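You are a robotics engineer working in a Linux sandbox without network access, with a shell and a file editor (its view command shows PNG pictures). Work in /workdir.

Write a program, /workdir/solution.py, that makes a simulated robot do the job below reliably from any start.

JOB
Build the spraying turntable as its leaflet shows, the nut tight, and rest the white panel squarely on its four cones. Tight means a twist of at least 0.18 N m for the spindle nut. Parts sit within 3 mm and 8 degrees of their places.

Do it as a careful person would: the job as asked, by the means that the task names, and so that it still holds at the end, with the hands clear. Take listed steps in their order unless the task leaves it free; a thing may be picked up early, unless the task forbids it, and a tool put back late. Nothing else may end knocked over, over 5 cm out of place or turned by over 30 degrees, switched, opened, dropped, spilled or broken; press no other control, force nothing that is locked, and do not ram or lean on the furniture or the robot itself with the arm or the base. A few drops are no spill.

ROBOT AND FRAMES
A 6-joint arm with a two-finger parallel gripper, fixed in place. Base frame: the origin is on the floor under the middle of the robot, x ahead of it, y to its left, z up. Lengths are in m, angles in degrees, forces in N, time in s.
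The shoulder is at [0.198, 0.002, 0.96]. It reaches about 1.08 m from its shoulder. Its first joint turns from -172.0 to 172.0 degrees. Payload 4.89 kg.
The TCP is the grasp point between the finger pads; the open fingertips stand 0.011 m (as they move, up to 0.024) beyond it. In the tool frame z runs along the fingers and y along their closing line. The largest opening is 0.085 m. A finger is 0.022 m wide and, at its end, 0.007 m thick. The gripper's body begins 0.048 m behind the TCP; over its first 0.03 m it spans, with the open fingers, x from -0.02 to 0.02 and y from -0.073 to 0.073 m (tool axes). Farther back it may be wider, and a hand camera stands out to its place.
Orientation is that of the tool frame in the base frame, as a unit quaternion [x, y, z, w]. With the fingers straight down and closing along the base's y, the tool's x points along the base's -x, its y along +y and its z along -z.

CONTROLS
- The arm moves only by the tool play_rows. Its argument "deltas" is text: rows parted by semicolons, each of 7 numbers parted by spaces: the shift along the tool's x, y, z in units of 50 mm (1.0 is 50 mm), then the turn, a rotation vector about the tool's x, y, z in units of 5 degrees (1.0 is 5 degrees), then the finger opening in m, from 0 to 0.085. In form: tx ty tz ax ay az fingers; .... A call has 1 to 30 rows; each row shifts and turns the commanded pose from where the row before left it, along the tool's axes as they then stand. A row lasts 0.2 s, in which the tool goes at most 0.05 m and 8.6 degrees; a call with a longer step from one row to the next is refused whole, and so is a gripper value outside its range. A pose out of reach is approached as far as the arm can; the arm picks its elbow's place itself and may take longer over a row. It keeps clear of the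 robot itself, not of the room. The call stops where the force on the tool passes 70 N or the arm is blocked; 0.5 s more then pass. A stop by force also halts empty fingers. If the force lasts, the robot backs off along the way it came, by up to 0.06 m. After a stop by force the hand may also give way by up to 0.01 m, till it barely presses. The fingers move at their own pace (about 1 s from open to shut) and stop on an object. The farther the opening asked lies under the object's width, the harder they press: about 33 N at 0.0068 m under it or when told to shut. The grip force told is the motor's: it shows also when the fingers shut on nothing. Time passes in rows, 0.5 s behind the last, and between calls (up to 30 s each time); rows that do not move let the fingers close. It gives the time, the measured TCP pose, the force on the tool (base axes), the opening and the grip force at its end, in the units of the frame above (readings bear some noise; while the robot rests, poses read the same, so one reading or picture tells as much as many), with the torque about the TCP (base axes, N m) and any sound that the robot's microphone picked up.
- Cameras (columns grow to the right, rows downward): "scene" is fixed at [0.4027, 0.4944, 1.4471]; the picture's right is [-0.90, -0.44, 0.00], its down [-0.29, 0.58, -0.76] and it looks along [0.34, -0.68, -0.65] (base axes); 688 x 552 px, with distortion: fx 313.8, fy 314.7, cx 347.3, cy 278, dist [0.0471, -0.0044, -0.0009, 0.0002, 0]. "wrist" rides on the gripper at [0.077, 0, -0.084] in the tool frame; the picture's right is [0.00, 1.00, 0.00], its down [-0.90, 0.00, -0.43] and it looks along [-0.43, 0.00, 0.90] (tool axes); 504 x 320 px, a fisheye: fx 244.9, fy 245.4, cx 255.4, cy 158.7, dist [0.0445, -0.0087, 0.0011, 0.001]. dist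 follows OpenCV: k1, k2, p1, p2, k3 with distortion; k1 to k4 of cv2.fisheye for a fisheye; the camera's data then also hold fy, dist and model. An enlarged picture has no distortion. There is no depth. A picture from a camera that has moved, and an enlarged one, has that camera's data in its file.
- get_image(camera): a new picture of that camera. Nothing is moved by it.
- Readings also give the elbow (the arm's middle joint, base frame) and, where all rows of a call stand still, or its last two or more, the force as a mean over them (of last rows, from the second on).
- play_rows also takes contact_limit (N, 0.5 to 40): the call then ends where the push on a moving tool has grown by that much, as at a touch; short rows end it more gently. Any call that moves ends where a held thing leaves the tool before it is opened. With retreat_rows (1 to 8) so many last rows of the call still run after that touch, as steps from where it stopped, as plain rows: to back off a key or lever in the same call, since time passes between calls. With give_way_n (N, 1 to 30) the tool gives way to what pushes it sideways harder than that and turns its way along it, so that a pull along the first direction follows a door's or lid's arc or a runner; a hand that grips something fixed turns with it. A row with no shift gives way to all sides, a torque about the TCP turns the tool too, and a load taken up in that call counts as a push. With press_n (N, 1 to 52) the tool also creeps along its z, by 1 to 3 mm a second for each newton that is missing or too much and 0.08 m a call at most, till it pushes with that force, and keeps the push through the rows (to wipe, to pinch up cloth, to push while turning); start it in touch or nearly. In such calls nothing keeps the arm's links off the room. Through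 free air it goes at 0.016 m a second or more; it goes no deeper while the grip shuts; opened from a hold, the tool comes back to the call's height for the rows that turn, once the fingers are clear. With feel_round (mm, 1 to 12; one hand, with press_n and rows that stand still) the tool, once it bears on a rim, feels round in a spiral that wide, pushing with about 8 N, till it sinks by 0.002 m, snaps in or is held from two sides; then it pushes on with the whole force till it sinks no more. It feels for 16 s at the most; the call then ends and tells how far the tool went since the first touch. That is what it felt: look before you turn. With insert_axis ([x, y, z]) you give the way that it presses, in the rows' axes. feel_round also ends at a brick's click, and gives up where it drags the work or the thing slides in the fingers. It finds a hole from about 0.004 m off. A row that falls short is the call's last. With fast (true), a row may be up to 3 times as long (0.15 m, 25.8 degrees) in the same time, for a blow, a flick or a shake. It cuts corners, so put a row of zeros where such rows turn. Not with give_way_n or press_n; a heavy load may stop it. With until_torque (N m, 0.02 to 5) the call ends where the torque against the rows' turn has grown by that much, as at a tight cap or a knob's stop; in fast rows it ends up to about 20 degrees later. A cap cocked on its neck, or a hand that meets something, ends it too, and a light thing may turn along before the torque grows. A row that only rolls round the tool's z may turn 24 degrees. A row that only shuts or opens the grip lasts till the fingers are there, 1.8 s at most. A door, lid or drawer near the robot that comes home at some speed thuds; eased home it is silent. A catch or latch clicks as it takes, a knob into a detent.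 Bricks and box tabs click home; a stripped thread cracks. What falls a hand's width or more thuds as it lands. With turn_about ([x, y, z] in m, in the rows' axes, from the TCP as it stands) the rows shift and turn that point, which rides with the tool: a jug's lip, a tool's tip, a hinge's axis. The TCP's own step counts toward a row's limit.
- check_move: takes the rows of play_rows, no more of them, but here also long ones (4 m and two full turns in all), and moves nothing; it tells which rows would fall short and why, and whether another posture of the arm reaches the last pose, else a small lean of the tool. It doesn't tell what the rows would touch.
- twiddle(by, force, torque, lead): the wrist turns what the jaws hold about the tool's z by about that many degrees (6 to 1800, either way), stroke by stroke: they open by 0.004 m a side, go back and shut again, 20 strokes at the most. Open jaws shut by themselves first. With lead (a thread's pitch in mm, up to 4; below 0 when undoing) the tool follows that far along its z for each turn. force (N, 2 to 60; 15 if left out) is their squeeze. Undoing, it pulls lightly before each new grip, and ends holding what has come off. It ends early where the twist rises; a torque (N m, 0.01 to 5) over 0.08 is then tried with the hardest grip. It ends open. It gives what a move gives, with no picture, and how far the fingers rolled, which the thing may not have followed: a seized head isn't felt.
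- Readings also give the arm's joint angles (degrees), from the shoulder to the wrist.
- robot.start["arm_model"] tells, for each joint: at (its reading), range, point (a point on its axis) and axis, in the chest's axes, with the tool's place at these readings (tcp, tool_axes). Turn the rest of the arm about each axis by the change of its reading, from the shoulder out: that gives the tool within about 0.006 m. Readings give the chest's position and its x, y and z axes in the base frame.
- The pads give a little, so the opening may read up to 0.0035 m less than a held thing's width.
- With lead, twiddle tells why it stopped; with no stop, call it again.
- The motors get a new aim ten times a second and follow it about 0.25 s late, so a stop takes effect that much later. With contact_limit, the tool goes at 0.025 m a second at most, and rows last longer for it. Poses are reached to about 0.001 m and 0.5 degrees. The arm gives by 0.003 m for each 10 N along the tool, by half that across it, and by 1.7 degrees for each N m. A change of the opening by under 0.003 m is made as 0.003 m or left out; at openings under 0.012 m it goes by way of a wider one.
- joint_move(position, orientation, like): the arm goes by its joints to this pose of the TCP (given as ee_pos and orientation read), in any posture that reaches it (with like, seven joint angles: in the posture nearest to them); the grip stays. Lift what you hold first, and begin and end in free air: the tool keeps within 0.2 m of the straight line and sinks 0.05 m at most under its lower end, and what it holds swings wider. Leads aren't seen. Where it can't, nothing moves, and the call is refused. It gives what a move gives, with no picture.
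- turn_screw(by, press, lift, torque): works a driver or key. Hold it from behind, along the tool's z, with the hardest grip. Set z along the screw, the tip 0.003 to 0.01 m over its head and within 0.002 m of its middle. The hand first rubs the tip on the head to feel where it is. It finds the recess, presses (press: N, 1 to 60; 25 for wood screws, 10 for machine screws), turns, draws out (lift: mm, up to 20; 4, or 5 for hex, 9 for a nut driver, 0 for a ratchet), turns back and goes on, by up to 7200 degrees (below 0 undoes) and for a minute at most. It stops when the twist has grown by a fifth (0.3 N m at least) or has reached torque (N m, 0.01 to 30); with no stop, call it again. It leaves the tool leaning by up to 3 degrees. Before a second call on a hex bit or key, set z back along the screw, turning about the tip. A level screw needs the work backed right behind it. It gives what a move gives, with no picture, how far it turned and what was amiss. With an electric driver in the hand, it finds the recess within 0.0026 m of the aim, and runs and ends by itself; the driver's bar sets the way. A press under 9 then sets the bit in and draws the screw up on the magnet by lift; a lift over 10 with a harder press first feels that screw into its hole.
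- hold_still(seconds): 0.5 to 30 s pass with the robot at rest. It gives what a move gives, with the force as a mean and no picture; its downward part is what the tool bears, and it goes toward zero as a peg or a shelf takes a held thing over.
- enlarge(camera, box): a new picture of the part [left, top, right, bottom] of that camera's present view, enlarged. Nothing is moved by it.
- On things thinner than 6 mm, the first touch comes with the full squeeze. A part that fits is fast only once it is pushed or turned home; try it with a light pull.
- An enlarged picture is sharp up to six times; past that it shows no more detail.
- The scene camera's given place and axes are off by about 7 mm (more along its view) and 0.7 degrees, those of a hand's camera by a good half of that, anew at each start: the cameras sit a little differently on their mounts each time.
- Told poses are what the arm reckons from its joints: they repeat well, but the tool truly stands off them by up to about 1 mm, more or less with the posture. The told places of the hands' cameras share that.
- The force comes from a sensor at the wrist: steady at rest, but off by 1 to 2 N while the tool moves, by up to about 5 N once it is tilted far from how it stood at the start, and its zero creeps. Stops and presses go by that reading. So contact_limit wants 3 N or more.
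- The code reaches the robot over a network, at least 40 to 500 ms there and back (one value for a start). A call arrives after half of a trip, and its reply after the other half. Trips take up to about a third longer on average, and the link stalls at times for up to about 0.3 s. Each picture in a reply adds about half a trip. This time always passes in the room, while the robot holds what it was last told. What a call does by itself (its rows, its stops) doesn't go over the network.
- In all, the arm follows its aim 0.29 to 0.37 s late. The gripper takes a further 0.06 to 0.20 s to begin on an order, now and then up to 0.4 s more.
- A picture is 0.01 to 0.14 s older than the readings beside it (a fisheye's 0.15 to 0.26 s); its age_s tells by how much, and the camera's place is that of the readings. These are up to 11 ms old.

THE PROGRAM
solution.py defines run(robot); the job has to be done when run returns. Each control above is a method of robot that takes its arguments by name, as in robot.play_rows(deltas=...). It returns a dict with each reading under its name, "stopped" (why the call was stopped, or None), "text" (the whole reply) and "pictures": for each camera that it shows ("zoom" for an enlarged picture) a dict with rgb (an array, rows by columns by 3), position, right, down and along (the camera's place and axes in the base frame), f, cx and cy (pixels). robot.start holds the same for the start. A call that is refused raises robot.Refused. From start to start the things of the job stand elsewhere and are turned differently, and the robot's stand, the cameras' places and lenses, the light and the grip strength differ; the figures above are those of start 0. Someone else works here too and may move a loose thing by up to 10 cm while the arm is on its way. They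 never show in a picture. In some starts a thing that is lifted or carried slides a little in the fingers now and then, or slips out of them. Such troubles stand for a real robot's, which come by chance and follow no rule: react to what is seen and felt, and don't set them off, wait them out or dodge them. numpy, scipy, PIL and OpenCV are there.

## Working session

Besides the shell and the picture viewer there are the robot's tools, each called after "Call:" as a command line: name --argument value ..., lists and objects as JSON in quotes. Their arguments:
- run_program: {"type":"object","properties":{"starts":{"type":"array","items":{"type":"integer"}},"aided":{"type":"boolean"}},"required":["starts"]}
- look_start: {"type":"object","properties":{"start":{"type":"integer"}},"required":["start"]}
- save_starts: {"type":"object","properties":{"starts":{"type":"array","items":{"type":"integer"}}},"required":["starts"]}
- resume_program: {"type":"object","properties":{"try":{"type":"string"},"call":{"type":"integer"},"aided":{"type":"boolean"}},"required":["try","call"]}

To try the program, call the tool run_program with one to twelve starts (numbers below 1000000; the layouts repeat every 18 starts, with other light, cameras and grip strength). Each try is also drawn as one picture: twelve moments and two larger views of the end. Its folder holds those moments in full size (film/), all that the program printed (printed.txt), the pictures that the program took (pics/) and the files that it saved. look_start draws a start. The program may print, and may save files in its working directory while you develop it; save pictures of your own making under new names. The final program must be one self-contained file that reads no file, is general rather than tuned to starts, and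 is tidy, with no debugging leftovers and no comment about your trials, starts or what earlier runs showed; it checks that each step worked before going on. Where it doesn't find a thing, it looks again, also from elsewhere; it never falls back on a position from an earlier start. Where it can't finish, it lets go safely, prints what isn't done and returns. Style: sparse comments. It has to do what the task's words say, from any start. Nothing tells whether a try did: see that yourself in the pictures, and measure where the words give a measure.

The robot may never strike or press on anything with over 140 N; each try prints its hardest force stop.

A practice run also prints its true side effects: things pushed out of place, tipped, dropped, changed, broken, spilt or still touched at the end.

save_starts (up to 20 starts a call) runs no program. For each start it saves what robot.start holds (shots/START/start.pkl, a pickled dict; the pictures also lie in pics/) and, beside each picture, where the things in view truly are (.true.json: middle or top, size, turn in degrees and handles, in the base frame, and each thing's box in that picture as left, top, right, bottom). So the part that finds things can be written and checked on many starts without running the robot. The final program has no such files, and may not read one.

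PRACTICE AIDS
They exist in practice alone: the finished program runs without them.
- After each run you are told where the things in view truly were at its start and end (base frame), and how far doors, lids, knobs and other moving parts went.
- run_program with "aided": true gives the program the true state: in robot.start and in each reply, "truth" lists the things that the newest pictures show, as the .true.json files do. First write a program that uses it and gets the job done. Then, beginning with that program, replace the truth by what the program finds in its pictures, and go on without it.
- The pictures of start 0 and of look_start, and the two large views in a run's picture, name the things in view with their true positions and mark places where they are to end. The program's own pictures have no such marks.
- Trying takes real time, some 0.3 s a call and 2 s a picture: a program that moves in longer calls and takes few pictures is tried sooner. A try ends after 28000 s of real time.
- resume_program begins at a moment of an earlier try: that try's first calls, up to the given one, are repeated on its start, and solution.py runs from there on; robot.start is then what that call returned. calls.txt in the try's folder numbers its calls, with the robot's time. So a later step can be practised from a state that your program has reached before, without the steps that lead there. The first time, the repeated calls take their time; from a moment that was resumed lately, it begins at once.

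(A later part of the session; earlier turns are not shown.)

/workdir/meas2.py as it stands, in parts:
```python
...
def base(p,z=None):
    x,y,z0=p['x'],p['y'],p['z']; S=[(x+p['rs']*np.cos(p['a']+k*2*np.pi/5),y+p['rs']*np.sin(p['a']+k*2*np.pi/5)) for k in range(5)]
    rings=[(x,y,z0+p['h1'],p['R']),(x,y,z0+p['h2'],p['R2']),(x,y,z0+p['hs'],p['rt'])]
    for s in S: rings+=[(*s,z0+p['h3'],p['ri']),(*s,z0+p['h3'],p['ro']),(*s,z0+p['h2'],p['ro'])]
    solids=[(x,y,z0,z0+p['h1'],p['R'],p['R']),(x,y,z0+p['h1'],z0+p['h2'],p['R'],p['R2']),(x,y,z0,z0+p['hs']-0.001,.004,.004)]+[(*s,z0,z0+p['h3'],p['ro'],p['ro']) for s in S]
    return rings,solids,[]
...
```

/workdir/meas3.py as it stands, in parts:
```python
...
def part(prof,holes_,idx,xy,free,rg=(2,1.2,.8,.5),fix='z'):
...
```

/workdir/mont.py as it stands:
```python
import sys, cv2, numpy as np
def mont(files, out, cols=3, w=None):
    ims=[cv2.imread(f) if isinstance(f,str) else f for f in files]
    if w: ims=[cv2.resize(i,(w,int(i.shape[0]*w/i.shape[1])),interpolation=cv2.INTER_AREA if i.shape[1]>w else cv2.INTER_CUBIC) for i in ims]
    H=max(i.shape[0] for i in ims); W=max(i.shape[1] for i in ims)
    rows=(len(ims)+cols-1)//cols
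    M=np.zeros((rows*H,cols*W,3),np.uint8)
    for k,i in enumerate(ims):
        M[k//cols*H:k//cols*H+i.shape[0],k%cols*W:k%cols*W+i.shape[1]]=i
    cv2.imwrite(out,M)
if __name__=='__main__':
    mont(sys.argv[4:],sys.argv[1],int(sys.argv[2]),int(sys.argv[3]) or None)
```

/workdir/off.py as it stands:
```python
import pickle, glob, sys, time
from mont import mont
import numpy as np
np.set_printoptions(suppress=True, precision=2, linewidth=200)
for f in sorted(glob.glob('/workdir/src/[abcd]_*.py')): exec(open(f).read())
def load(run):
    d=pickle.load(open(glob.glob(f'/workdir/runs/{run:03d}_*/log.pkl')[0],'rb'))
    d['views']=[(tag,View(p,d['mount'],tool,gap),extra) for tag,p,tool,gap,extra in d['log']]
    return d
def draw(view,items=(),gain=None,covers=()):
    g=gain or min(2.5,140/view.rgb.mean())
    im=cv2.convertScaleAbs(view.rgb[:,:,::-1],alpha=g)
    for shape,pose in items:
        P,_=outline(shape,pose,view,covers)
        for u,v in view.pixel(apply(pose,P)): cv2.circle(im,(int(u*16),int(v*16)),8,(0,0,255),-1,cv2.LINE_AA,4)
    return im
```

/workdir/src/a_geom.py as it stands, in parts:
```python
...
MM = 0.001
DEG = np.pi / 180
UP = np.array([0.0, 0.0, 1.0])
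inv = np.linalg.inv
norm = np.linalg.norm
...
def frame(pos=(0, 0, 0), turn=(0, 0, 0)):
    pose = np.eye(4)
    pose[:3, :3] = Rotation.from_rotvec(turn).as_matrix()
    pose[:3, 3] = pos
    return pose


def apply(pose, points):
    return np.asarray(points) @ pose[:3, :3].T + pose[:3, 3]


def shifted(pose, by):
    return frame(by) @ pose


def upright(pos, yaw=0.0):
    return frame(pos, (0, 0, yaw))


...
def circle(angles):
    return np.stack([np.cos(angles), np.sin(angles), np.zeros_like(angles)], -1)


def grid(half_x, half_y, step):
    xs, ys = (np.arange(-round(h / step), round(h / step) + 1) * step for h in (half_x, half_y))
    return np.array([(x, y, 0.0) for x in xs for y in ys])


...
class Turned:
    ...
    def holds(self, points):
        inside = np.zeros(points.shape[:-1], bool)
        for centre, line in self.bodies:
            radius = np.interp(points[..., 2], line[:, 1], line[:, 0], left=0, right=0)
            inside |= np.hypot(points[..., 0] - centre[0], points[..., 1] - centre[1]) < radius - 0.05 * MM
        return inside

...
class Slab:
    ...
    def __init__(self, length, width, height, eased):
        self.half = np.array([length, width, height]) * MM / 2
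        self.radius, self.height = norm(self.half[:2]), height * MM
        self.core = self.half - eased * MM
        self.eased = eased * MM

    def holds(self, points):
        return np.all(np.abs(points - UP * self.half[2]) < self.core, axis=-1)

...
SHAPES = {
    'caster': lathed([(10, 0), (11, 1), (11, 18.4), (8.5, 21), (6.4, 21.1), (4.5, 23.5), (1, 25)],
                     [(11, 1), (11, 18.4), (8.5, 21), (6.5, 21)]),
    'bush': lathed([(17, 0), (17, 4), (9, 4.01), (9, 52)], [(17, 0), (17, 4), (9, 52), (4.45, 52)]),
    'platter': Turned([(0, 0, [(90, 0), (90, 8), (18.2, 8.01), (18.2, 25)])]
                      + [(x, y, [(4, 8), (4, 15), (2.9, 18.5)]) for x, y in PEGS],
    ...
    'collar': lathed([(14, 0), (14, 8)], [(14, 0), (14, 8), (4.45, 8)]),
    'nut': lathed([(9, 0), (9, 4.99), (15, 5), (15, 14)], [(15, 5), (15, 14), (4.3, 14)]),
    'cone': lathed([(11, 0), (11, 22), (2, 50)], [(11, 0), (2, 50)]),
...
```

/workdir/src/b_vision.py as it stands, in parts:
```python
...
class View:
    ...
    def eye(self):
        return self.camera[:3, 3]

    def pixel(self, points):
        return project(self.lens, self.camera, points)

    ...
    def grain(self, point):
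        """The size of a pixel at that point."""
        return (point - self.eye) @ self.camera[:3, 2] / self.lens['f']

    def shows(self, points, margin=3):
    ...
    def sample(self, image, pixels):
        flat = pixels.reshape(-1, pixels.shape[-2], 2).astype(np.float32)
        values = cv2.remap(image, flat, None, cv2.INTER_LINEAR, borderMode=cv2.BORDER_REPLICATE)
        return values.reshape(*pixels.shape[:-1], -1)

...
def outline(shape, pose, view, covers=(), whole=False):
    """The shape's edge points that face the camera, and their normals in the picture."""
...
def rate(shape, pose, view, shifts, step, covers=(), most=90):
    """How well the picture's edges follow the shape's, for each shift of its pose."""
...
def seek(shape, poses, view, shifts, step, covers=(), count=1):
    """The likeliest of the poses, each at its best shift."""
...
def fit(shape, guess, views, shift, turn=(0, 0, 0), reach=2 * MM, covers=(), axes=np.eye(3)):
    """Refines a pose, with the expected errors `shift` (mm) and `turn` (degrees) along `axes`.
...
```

View /workdir/pics/a.png

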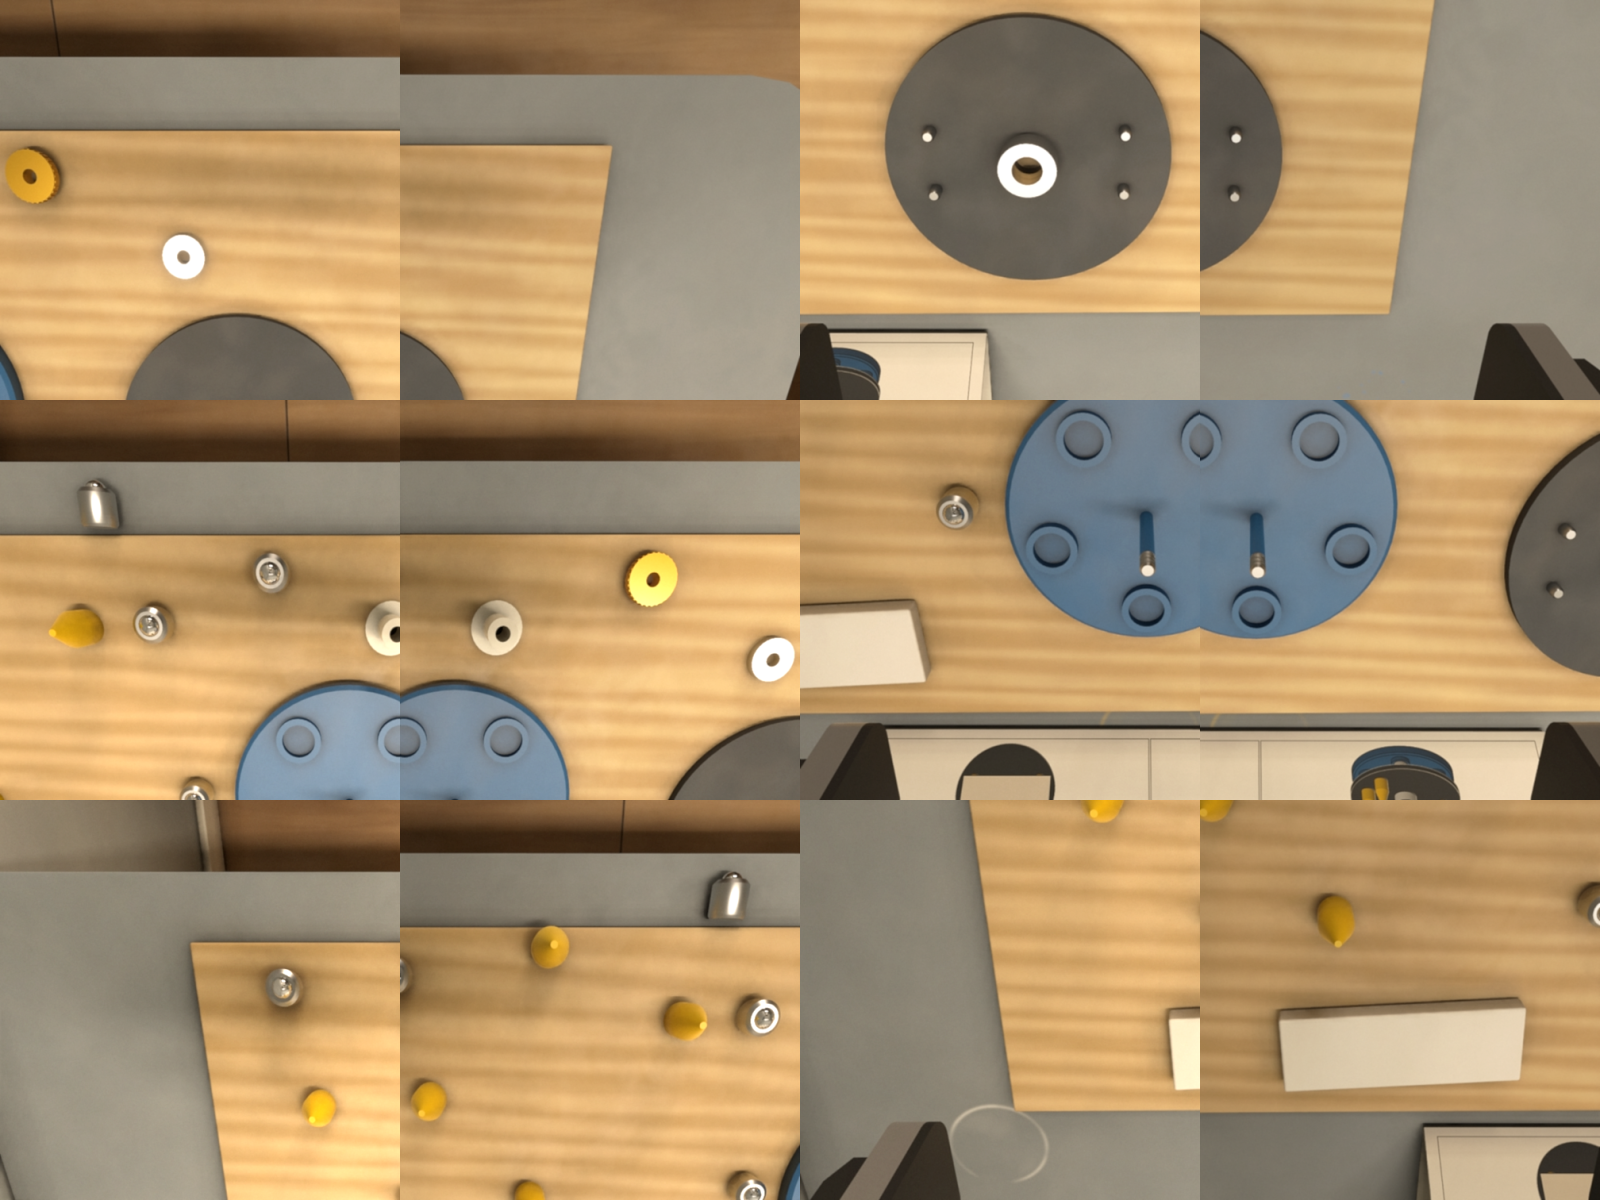

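```bash
cd /workdir/src; cat > c_parts.py <<'EOF'


# Telling the parts

class Thing:
    """A part, or with kind None something unrecognised that the hand must keep off."""

    def __init__(self, kind, pose, match=0.0):
        self.kind, self.pose, self.match = kind, pose, match
        self.shape = SHAPES[kind or 'bush']

    @property
    def middle(self):
        return apply(self.pose, UP * self.shape.height / 2)

    def touches(self, other):
        """Whether the two would overlap, and so cannot both be real."""
        return any(a.shape.holds(apply(inv(a.pose), b.middle + grid(6 * MM, 6 * MM, 6 * MM))).any()
                   or norm((a.middle - b.middle)[:2]) < 18 * MM for a, b in ((self, other), (other, self)))


def colours(shape, pose, view):
    """The tones just inside and just outside the shape's outline."""
    points, _ = outline(shape, pose, view, whole=True)
    hull = cv2.convexHull(view.pixel(apply(pose, points)).astype(np.float32))[:, 0]
    hull = np.vstack([hull, (hull + np.roll(hull, 1, axis=0)) / 2])
    middle = (hull.min(axis=0) + hull.max(axis=0)) / 2
    return [np.median(view.sample(view.tones, middle + (hull - middle) * scale), axis=0) for scale in (0.7, 1.25)]


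def colour_suits(kind, pose, view, wood):
    """`wood` is the board's yellowness, which stands in for a white balance."""
    inside, outside = colours(SHAPES[kind], pose, view)
    yellow = inside[1] - inside[2] - wood
    if kind in ('cone', 'nut'):
        return yellow > 0.12 or (kind == 'nut' and inside[1] > np.log(250))
    if kind == 'panel':
        return yellow < -0.1 and inside[2] > outside[2] + 0.08
    return yellow < 0.2


def busy_spots(view, level):
    """Places at that height where edges of many directions meet, as they do on any small part."""
    field = view.field(0.5)
    ahead = view.rays(view.size[None] / 2)[0]
    blur = 6 * MM / view.grain(view.eye + ahead * (level - view.eye[2]) / ahead[2])
    busy = cv2.GaussianBlur(norm(field, axis=2), (0, 0), blur) - norm(cv2.GaussianBlur(field, (0, 0), blur), axis=2)
    peaks = (busy > 0.035) & (busy == cv2.dilate(busy, np.ones((int(4 * blur) | 1,) * 2)))
    pixels = np.argwhere(peaks)[:, ::-1].astype(float)
    if not len(pixels):
        return []
    rays = view.rays(pixels)
    spots = view.eye + rays * (level - view.eye[2]) / rays[:, 2:]
    return [spot for spot in spots if view.shows(spot + grid(15 * MM, 15 * MM, 15 * MM)).all()]


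def on_ray(shape, view, spot, floor, turn=(0, 0, 0)):
    """The shape resting on the floor in that attitude, with its middle on the camera's ray to the spot."""
    pose = frame(turn=turn) @ frame(-UP * shape.height / 2)
    level = floor - apply(pose, shape.points)[:, 2].min()
    return shifted(pose, view.eye + (spot - view.eye) * (level - view.eye[2]) / (spot[2] - view.eye[2]))


def standing_part(view, spot, floor, wood):
    """The small part that stands at the spot, if any."""
    best = Thing(None, upright([*spot[:2], floor]), 0.45)
    for kind in ('caster', 'bush', 'collar', 'nut', 'cone'):
        shape = SHAPES[kind]
        guess, = seek(shape, [on_ray(shape, view, spot, floor)], view, grid(0.016, 0.016, 1.2 * MM), 1.2 * MM)
        if colour_suits(kind, guess, view, wood):
            best = max(best, Thing(kind, *fit(shape, guess, [view], (2, 2, 1))), key=lambda thing: thing.match)
    return best


def flat_parts(kind, view, places, wood):
    """Candidates for the platter or the panel among the places."""
    shape, middle = SHAPES[kind], places.mean(axis=0)
    yaws = np.arange(0, 180, 6) * DEG if kind == 'panel' else [0.0]
    scores = np.array([rate(shape, upright(middle, yaw), view, places - middle, 5 * MM, most=60) for yaw in yaws])
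    found = []
    for _ in range(4):
        turn, place = np.unravel_index(scores.argmax(), scores.shape)
        scores[:, norm(places - places[place], axis=1) < 0.04] = -1
        pose, match = fit(shape, upright(places[place], yaws[turn]), [view], (4, 4, 2), (0, 0, 4), 5 * MM)
        if match > 0.35 and colour_suits(kind, pose, view, wood):
            found.append(Thing(kind, pose, match))
    return found


def distinct(things):
    kept = []
    for thing in sorted(things, key=lambda thing: (thing.kind not in ('platter', 'panel'), -thing.match)):
        if not any(thing.touches(other) for other in kept):
            kept.append(thing)
    return kept
EOF
python3 - <<'EOF'
s=open('a_geom.py').read()
s=s.replace("""        self.eased = eased * MM
""","""        self.eased = eased * MM
        self.points = np.array(list(itertools.product(*zip(-self.half, self.half)))) + UP * self.half[2]
""")
s=s.replace("""[(11, 1), (11, 18.4), (8.5, 21), (6.5, 21)]),""","""[(10, 0), (11, 18.4), (8.5, 21), (6.5, 21)]),""")
s=s.replace("[(15, 5), (15, 14), (4.3, 14)]","[(9, 0), (15, 5), (15, 14), (4.3, 14)]")
open('a_geom.py','w').write(s)
EOF
cd ..; cat > t1.py <<'EOF'
from off import *
d=load(int(sys.argv[1])); base=d['base']; floor=base[2,3]
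T=[(v,c) for tag,v,c in d['views'] if tag=='tile']
S=[(v,c) for tag,v,c in d['views'] if tag=='station']
v=S[1][0]; t=np.median(v.sample(v.tones,v.pixel(apply(base,circle(np.arange(40)*9*DEG)*0.11))),axis=0); wood=t[1]-t[2]; print('wood',wood)
t0=time.time(); things=[]
for v,c in S:
    for k in('platter','panel'):
        f=flat_parts(k,v,c+grid(0.19,0.16,5*MM),wood); things+=f
        for x in f: x.v=v; print(k,x.middle,x.match)
print(time.time()-t0)
big=distinct(things)
for v,c in T:
    for s in busy_spots(v,floor+0.012):
        if norm((s-base[:3,3])[:2])<0.09: continue
        x=standing_part(v,s,floor,wood); x.v=v; things.append(x)
print(time.time()-t0,len(things))
for x in distinct(things):
    t=min(d['truth'],key=lambda t:norm(np.array(t['centre'][:2])-x.middle[:2])); i,o=colours(x.shape,x.pose,x.v)
    print(x.kind,'%.2f'%x.match,t['name'],(x.middle-t['centre'])*1000,'yel %.2f dB %.2f'%(i[1]-i[2]-wood,i[2]-o[2]))
EOF
python3 t1.py 6
```

```text
wood 0.38920593
platter [0.74 0.2  0.76] 0.5400869180926904
panel [0.53 0.29 0.75] 0.48719954663930953
panel [0.53 0.21 0.76] 0.4359406794773014
platter [ 0.72 -0.05  0.74] 0.49332592218338933
panel [ 0.53 -0.19  0.75] 0.5224548887279012
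panel [ 0.81 -0.28  0.76] 0.7495786075918879
panel [ 0.82 -0.32  0.75] 0.36535031257984474
panel [ 0.82 -0.23  0.74] 0.4145060608060448
4.745503187179565
14.09708833694458 135
panel 0.75 primed panel [-1.69 -0.18  1.47] yel -0.25 dB 0.58
platter 0.54 platter [-0.12  0.09 -1.38] yel -0.28 dB -0.34
panel 0.52 ball caster [ 7.41 14.87  0.74] yel -0.26 dB 1.21
platter 0.49 turntable base [  6.99  -0.08 -51.72] yel -0.49 dB 0.22
panel 0.49 retaining collar [-84.45 123.77   1.87] yel -0.27 dB 0.52
panel 0.44 retaining collar [-84.21  37.91   3.41] yel -0.27 dB 0.83
panel 0.41 primed panel [ 11.63  44.86 -18.46] yel -0.24 dB 0.51
panel 0.37 primed panel [ 12.22 -39.52 -10.47] yel -0.24 dB 0.57
caster 0.87 ball caster [ 0.16 -0.13 -0.46] yel -0.20 dB 0.25
caster 0.86 ball caster [ 0.19 -0.43 -0.35] yel -0.26 dB 0.52
caster 0.85 ball caster [-0.01 -0.47 -0.25] yel -0.28 dB 0.85
cone 0.84 painting cone [-0.64 -0.49 -1.1 ] yel 0.87 dB -1.04
nut 0.81 spindle nut [ 0.08  0.02 -1.1 ] yel 0.75 dB -0.60
cone 0.81 painting cone [ 0.03 -0.73 -1.16] yel 0.96 dB -0.85
bush 0.77 nylon bush [-0.26 -0.45 -0.23] yel -0.21 dB 0.51
collar 0.76 retaining collar [-0.88 -0.84  0.04] yel -0.36 dB 0.79
cone 0.71 painting cone [-0.45 -0.79 -0.95] yel 0.71 dB -0.51
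caster 0.67 ball caster [-0.1  -0.74 -0.58] yel -0.22 dB 0.33
cone 0.64 painting cone [ 0.03 -0.4  -1.4 ] yel 1.01 dB -1.12
None 0.45 spindle nut [-72.09  28.67  18.15] yel 0.03 dB -0.20
None 0.45 spindle nut [-68.54  89.16  18.15] yel 0.01 dB -0.57
None 0.45 retaining collar [-117.34   52.61   21.15] yel 0.03 dB -0.39
None 0.45 retaining collar [-116.74   99.45   21.15] yel 0.02 dB -0.56
None 0.45 retaining collar [-116.27   72.34   21.15] yel 0.03 dB -0.72
None 0.45 platter [-81.95  59.61  13.15] yel 0.01 dB 0.01
None 0.45 retaining collar [50.27 25.87 21.15] yel -0.27 dB -0.03
None 0.45 retaining collar [-118.34  166.65   21.15] yel -0.02 dB -0.00
None 0.45 retaining collar [-116.68  141.42   21.15] yel 0.01 dB -0.52
None 0.45 retaining collar [-71.03 202.28  21.15] yel -0.19 dB -0.02
None 0.45 retaining collar [-43.82 197.29  21.15] yel -0.03 dB 0.08
None 0.45 retaining collar [ -7.51 198.47  21.15] yel -0.10 dB -0.01
None 0.45 platter [-89.3  165.25  13.15] yel -0.06 dB 0.04
None 0.45 platter [-51.35 163.98  13.15] yel -0.06 dB 0.03
None 0.45 retaining collar [ 58.73 -33.92  21.15] yel -0.02 dB 0.09
None 0.45 platter [-54.34  84.56  13.15] yel -0.00 dB -0.04
None 0.45 platter [-20.66 -59.94  13.15] yel -0.27 dB -0.00
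None 0.45 platter [-20.43  60.4   13.15] yel -0.29 dB -0.00
None 0.45 platter [-18.63 -93.72  13.15] yel -0.00 dB 0.05
None 0.45 platter [18.28 60.35 13.15] yel -0.28 dB 0.00
None 0.45 platter [ 20.22 -59.37  13.15] yel -0.28 dB -0.04
None 0.45 platter [37.42 87.21 13.15] yel 0.02 dB -0.01
None 0.45 platter [ 37.45 -86.69  13.15] yel -0.01 dB 0.05
None 0.45 platter [76.36 54.78 13.15] yel -0.06 dB 0.19
None 0.45 platter [138.79 -39.29  13.15] yel -0.28 dB 0.02
None 0.45 turntable base [173.88 104.92 -20.85] yel -0.21 dB -1.09
None 0.45 platter [ 171.03 -119.22   13.15] yel -0.50 dB -0.51
None 0.45 platter [-17.73 164.43  13.15] yel -0.04 dB -0.11
None 0.45 platter [ 0.88 98.08 13.15] yel 0.00 dB -0.02
None 0.45 platter [  4.33 164.81  13.15] yel -0.05 dB -0.05
None 0.45 platter [ 43.17 165.62  13.15] yel -0.07 dB -0.06
None 0.45 platter [ 87.04 165.11  13.15] yel -0.06 dB -0.00
None 0.45 platter [106.71 167.99  13.15] yel -0.10 dB -0.01
None 0.45 platter [131.71 251.73  13.15] yel -0.28 dB -0.02
None 0.45 ball caster [-66.89  12.67  13.15] yel 0.02 dB -0.26
None 0.45 ball caster [-64.82 -35.74  13.15] yel 0.02 dB -0.17
None 0.45 nylon bush [-97.3   -2.25  -0.85] yel 0.01 dB -0.44
None 0.45 spindle nut [-68.51 -41.1   18.15] yel 0.03 dB -0.21
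None 0.45 spindle nut [-67.66 -65.05  18.15] yel 0.02 dB -0.62
None 0.45 spindle nut [-67.51   0.25  18.15] yel 0.01 dB -0.14
None 0.45 nylon bush [54.74 41.67 -0.85] yel -0.02 dB -0.03
None 0.45 turntable parts board [-32.73  86.25  30.15] yel -0.04 dB 0.06
None 0.45 ball caster [-45.35  30.85  13.15] yel 0.02 dB -0.05
None 0.45 ball caster [ 69.3  -38.51  13.15] yel 0.00 dB -0.09
None 0.45 primed panel [22.18 78.54 18.15] yel 0.01 dB -0.08
None 0.45 turntable base [150.78 -29.19 -20.85] yel -0.01 dB 0.02
None 0.45 primed panel [73.71 46.77 18.15] yel -0.21 dB -0.68
None 0.45 turntable base [177.5    2.59 -20.85] yel -0.22 dB 0.16
None 0.45 primed panel [109.56 101.33  18.15] yel -0.16 dB -0.02
None 0.45 primed panel [109.88 154.72  18.15] yel -0.16 dB -0.00
None 0.45 turntable base [ 12.82  91.34 -20.85] yel -0.06 dB -0.12
None 0.45 platter [  13.27 -104.79   13.15] yel 0.01 dB 0.01
None 0.45 turntable base [207.96  91.77 -20.85] yel -0.12 dB -0.70
None 0.45 ball caster [-69.52   3.2   13.15] yel 0.01 dB -0.65
None 0.45 ball caster [-69.62  29.93  13.15] yel 0.02 dB -0.18
None 0.45 painting cone [-54.32 -42.76   0.15] yel 0.02 dB -0.32
None 0.45 ball caster [-65.86 -25.86  13.15] yel -0.17 dB -0.34
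None 0.45 ball caster [-64.58 -47.58  13.15] yel -0.15 dB -0.42
None 0.45 ball caster [-22.08 -55.34  13.15] yel -0.14 dB -0.02
None 0.45 ball caster [ 17.55 -51.6   13.15] yel -0.05 dB -0.01
None 0.45 ball caster [ 40.18 -50.05  13.15] yel 0.00 dB 0.00
None 0.45 painting cone [-16.11 -68.34   0.15] yel -0.00 dB -0.05
None 0.45 painting cone [ 11.89 -68.78   0.15] yel -0.01 dB -0.06
None 0.45 painting cone [ 49.19 -69.03   0.15] yel 0.01 dB -0.10
None 0.45 painting cone [31.04 -2.35  0.15] yel 0.03 dB -0.00
None 0.45 painting cone [ 86.48 -69.32   0.15] yel -0.01 dB -0.04
None 0.45 painting cone [  67.9  -139.95    0.15] yel -0.07 dB -0.01
None 0.45 painting cone [ 69.39 -33.63   0.15] yel 0.02 dB -0.16
None 0.45 primed panel [ 27.91 -78.43  18.15] yel -0.20 dB -0.01
None 0.45 primed panel [  41.33 -190.59   18.15] yel -0.18 dB -0.03
None 0.45 painting cone [ 154.21 -200.7     0.15] yel -0.28 dB -0.00
None 0.45 primed panel [  93.26 -307.11   18.15] yel -0.25 dB 0.00
None 0.45 primed panel [69.4  24.29 18.15] yel -0.29 dB 0.04
```

```bash
cd /workdir; python3 - <<'EOF'
s=open('src/c_parts.py').read()
i=s.index('def colours'); j=s.index('def busy_spots')
s=s[:i]+'''def colour_suits(kind, pose, view, wood):
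    """`wood` is the board's yellowness, which stands in for a white balance."""
    shape = SHAPES[kind]
    points, _ = outline(shape, pose, view, whole=True)
    hull = cv2.convexHull(view.pixel(apply(pose, points)).astype(np.float32))[:, 0]
    middle = (hull.min(axis=0) + hull.max(axis=0)) / 2
    _, green, blue = np.median(view.sample(view.tones, middle + (hull - middle) * 0.7), axis=0)
    yellow = green - blue - wood
    if kind in ('cone', 'nut'):
        return yellow > 0.12 or (kind == 'nut' and green > np.log(250))
    if kind == 'panel':
        out = circle(np.arange(4) * 90 * DEG)[:, None]
        sides = (out + np.cross(UP, out) * np.linspace(-0.7, 0.7, 5)[:, None] + UP) * shape.half
        beside = view.sample(view.tones, view.pixel(apply(pose, sides + out * 14 * MM)))[..., 2]
        return yellow < -0.05 and blue > np.median(beside, axis=1).max() + 0.05
    return yellow < 0.2


'''+s[j:]
open('src/c_parts.py','w').write(s)
EOF
cat > t2.py <<'EOF'
from off import *
d=load(int(sys.argv[1])); base=d['base']; floor=base[2,3]
T=[(v,c) for tag,v,c in d['views'] if tag=='tile']
tr=[t for t in d['truth'] if t['size'][0]<.1]
for sm,g0 in ((0,.04),(1,.04),(1,.07),(1.5,.05)):
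  pos=[];neg=[]
  for view,c in T:
    tones=cv2.GaussianBlur(view.tones,(0,0),sm) if sm else view.tones
    gx, gy = (cv2.Sobel(tones, cv2.CV_32F, *order) / 8 for order in ((1, 0), (0, 1)))
    field = np.dstack([(gx * gx - gy * gy).sum(2), 2 * (gx * gy).sum(2)])
    field /= (gx * gx + gy * gy).sum(2, keepdims=True) + g0 ** 2
    blur=7*MM/view.grain(c)
    busy = cv2.GaussianBlur(norm(field, axis=2), (0, 0), blur) - norm(cv2.GaussianBlur(field, (0, 0), blur), axis=2)
    peaks = (busy > 0.005) & (busy == cv2.dilate(busy, np.ones((int(4 * blur) | 1,) * 2)))
    px=np.argwhere(peaks)[:, ::-1].astype(float); rays=view.rays(px); sp=view.eye+rays*(floor+.012-view.eye[2])/rays[:,2:]
    for s,b in zip(sp,busy[peaks]):
        if not view.shows(s+grid(.015,.015,.015)).all() or norm((s-base[:3,3])[:2])<.1 or s[0]>base[0,3]+.16: continue
        if min(norm(np.array(t['centre'][:2])-s[:2]) for t in d['truth'] if t['name'] in('platter','primed panel'))<.1: continue
        (pos if min(norm(np.array(t['centre'][:2])-s[:2]) for t in tr)<.025 else neg).append(b)
  print(sm,g0,np.sort(pos)[:8].round(3).tolist(),len(pos),np.sort(neg)[::-1][:8].round(3).tolist())
EOF
python3 t2.py 6 | sed -E 's/(\.[0-9]{3})[0-9]+/\1/g'
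```

```text
0 0.04 [0.314, 0.331, 0.345, 0.354, 0.368, 0.428, 0.430, 0.437] 22 [0.398, 0.363, 0.361, 0.333, 0.270, 0.244, 0.241, 0.222]
1 0.04 [0.321, 0.351, 0.368, 0.384, 0.397, 0.425, 0.430, 0.441] 22 [0.418, 0.349, 0.340, 0.301, 0.246, 0.243, 0.212, 0.201]
1 0.07 [0.245, 0.268, 0.280, 0.291, 0.294, 0.303, 0.305, 0.310] 21 [0.324, 0.248, 0.221, 0.153, 0.151, 0.097, 0.097, 0.090]
1.5 0.05 [0.305, 0.333, 0.367, 0.370, 0.377, 0.377, 0.379, 0.388] 22 [0.404, 0.314, 0.282, 0.282, 0.203, 0.202, 0.150, 0.141]
```

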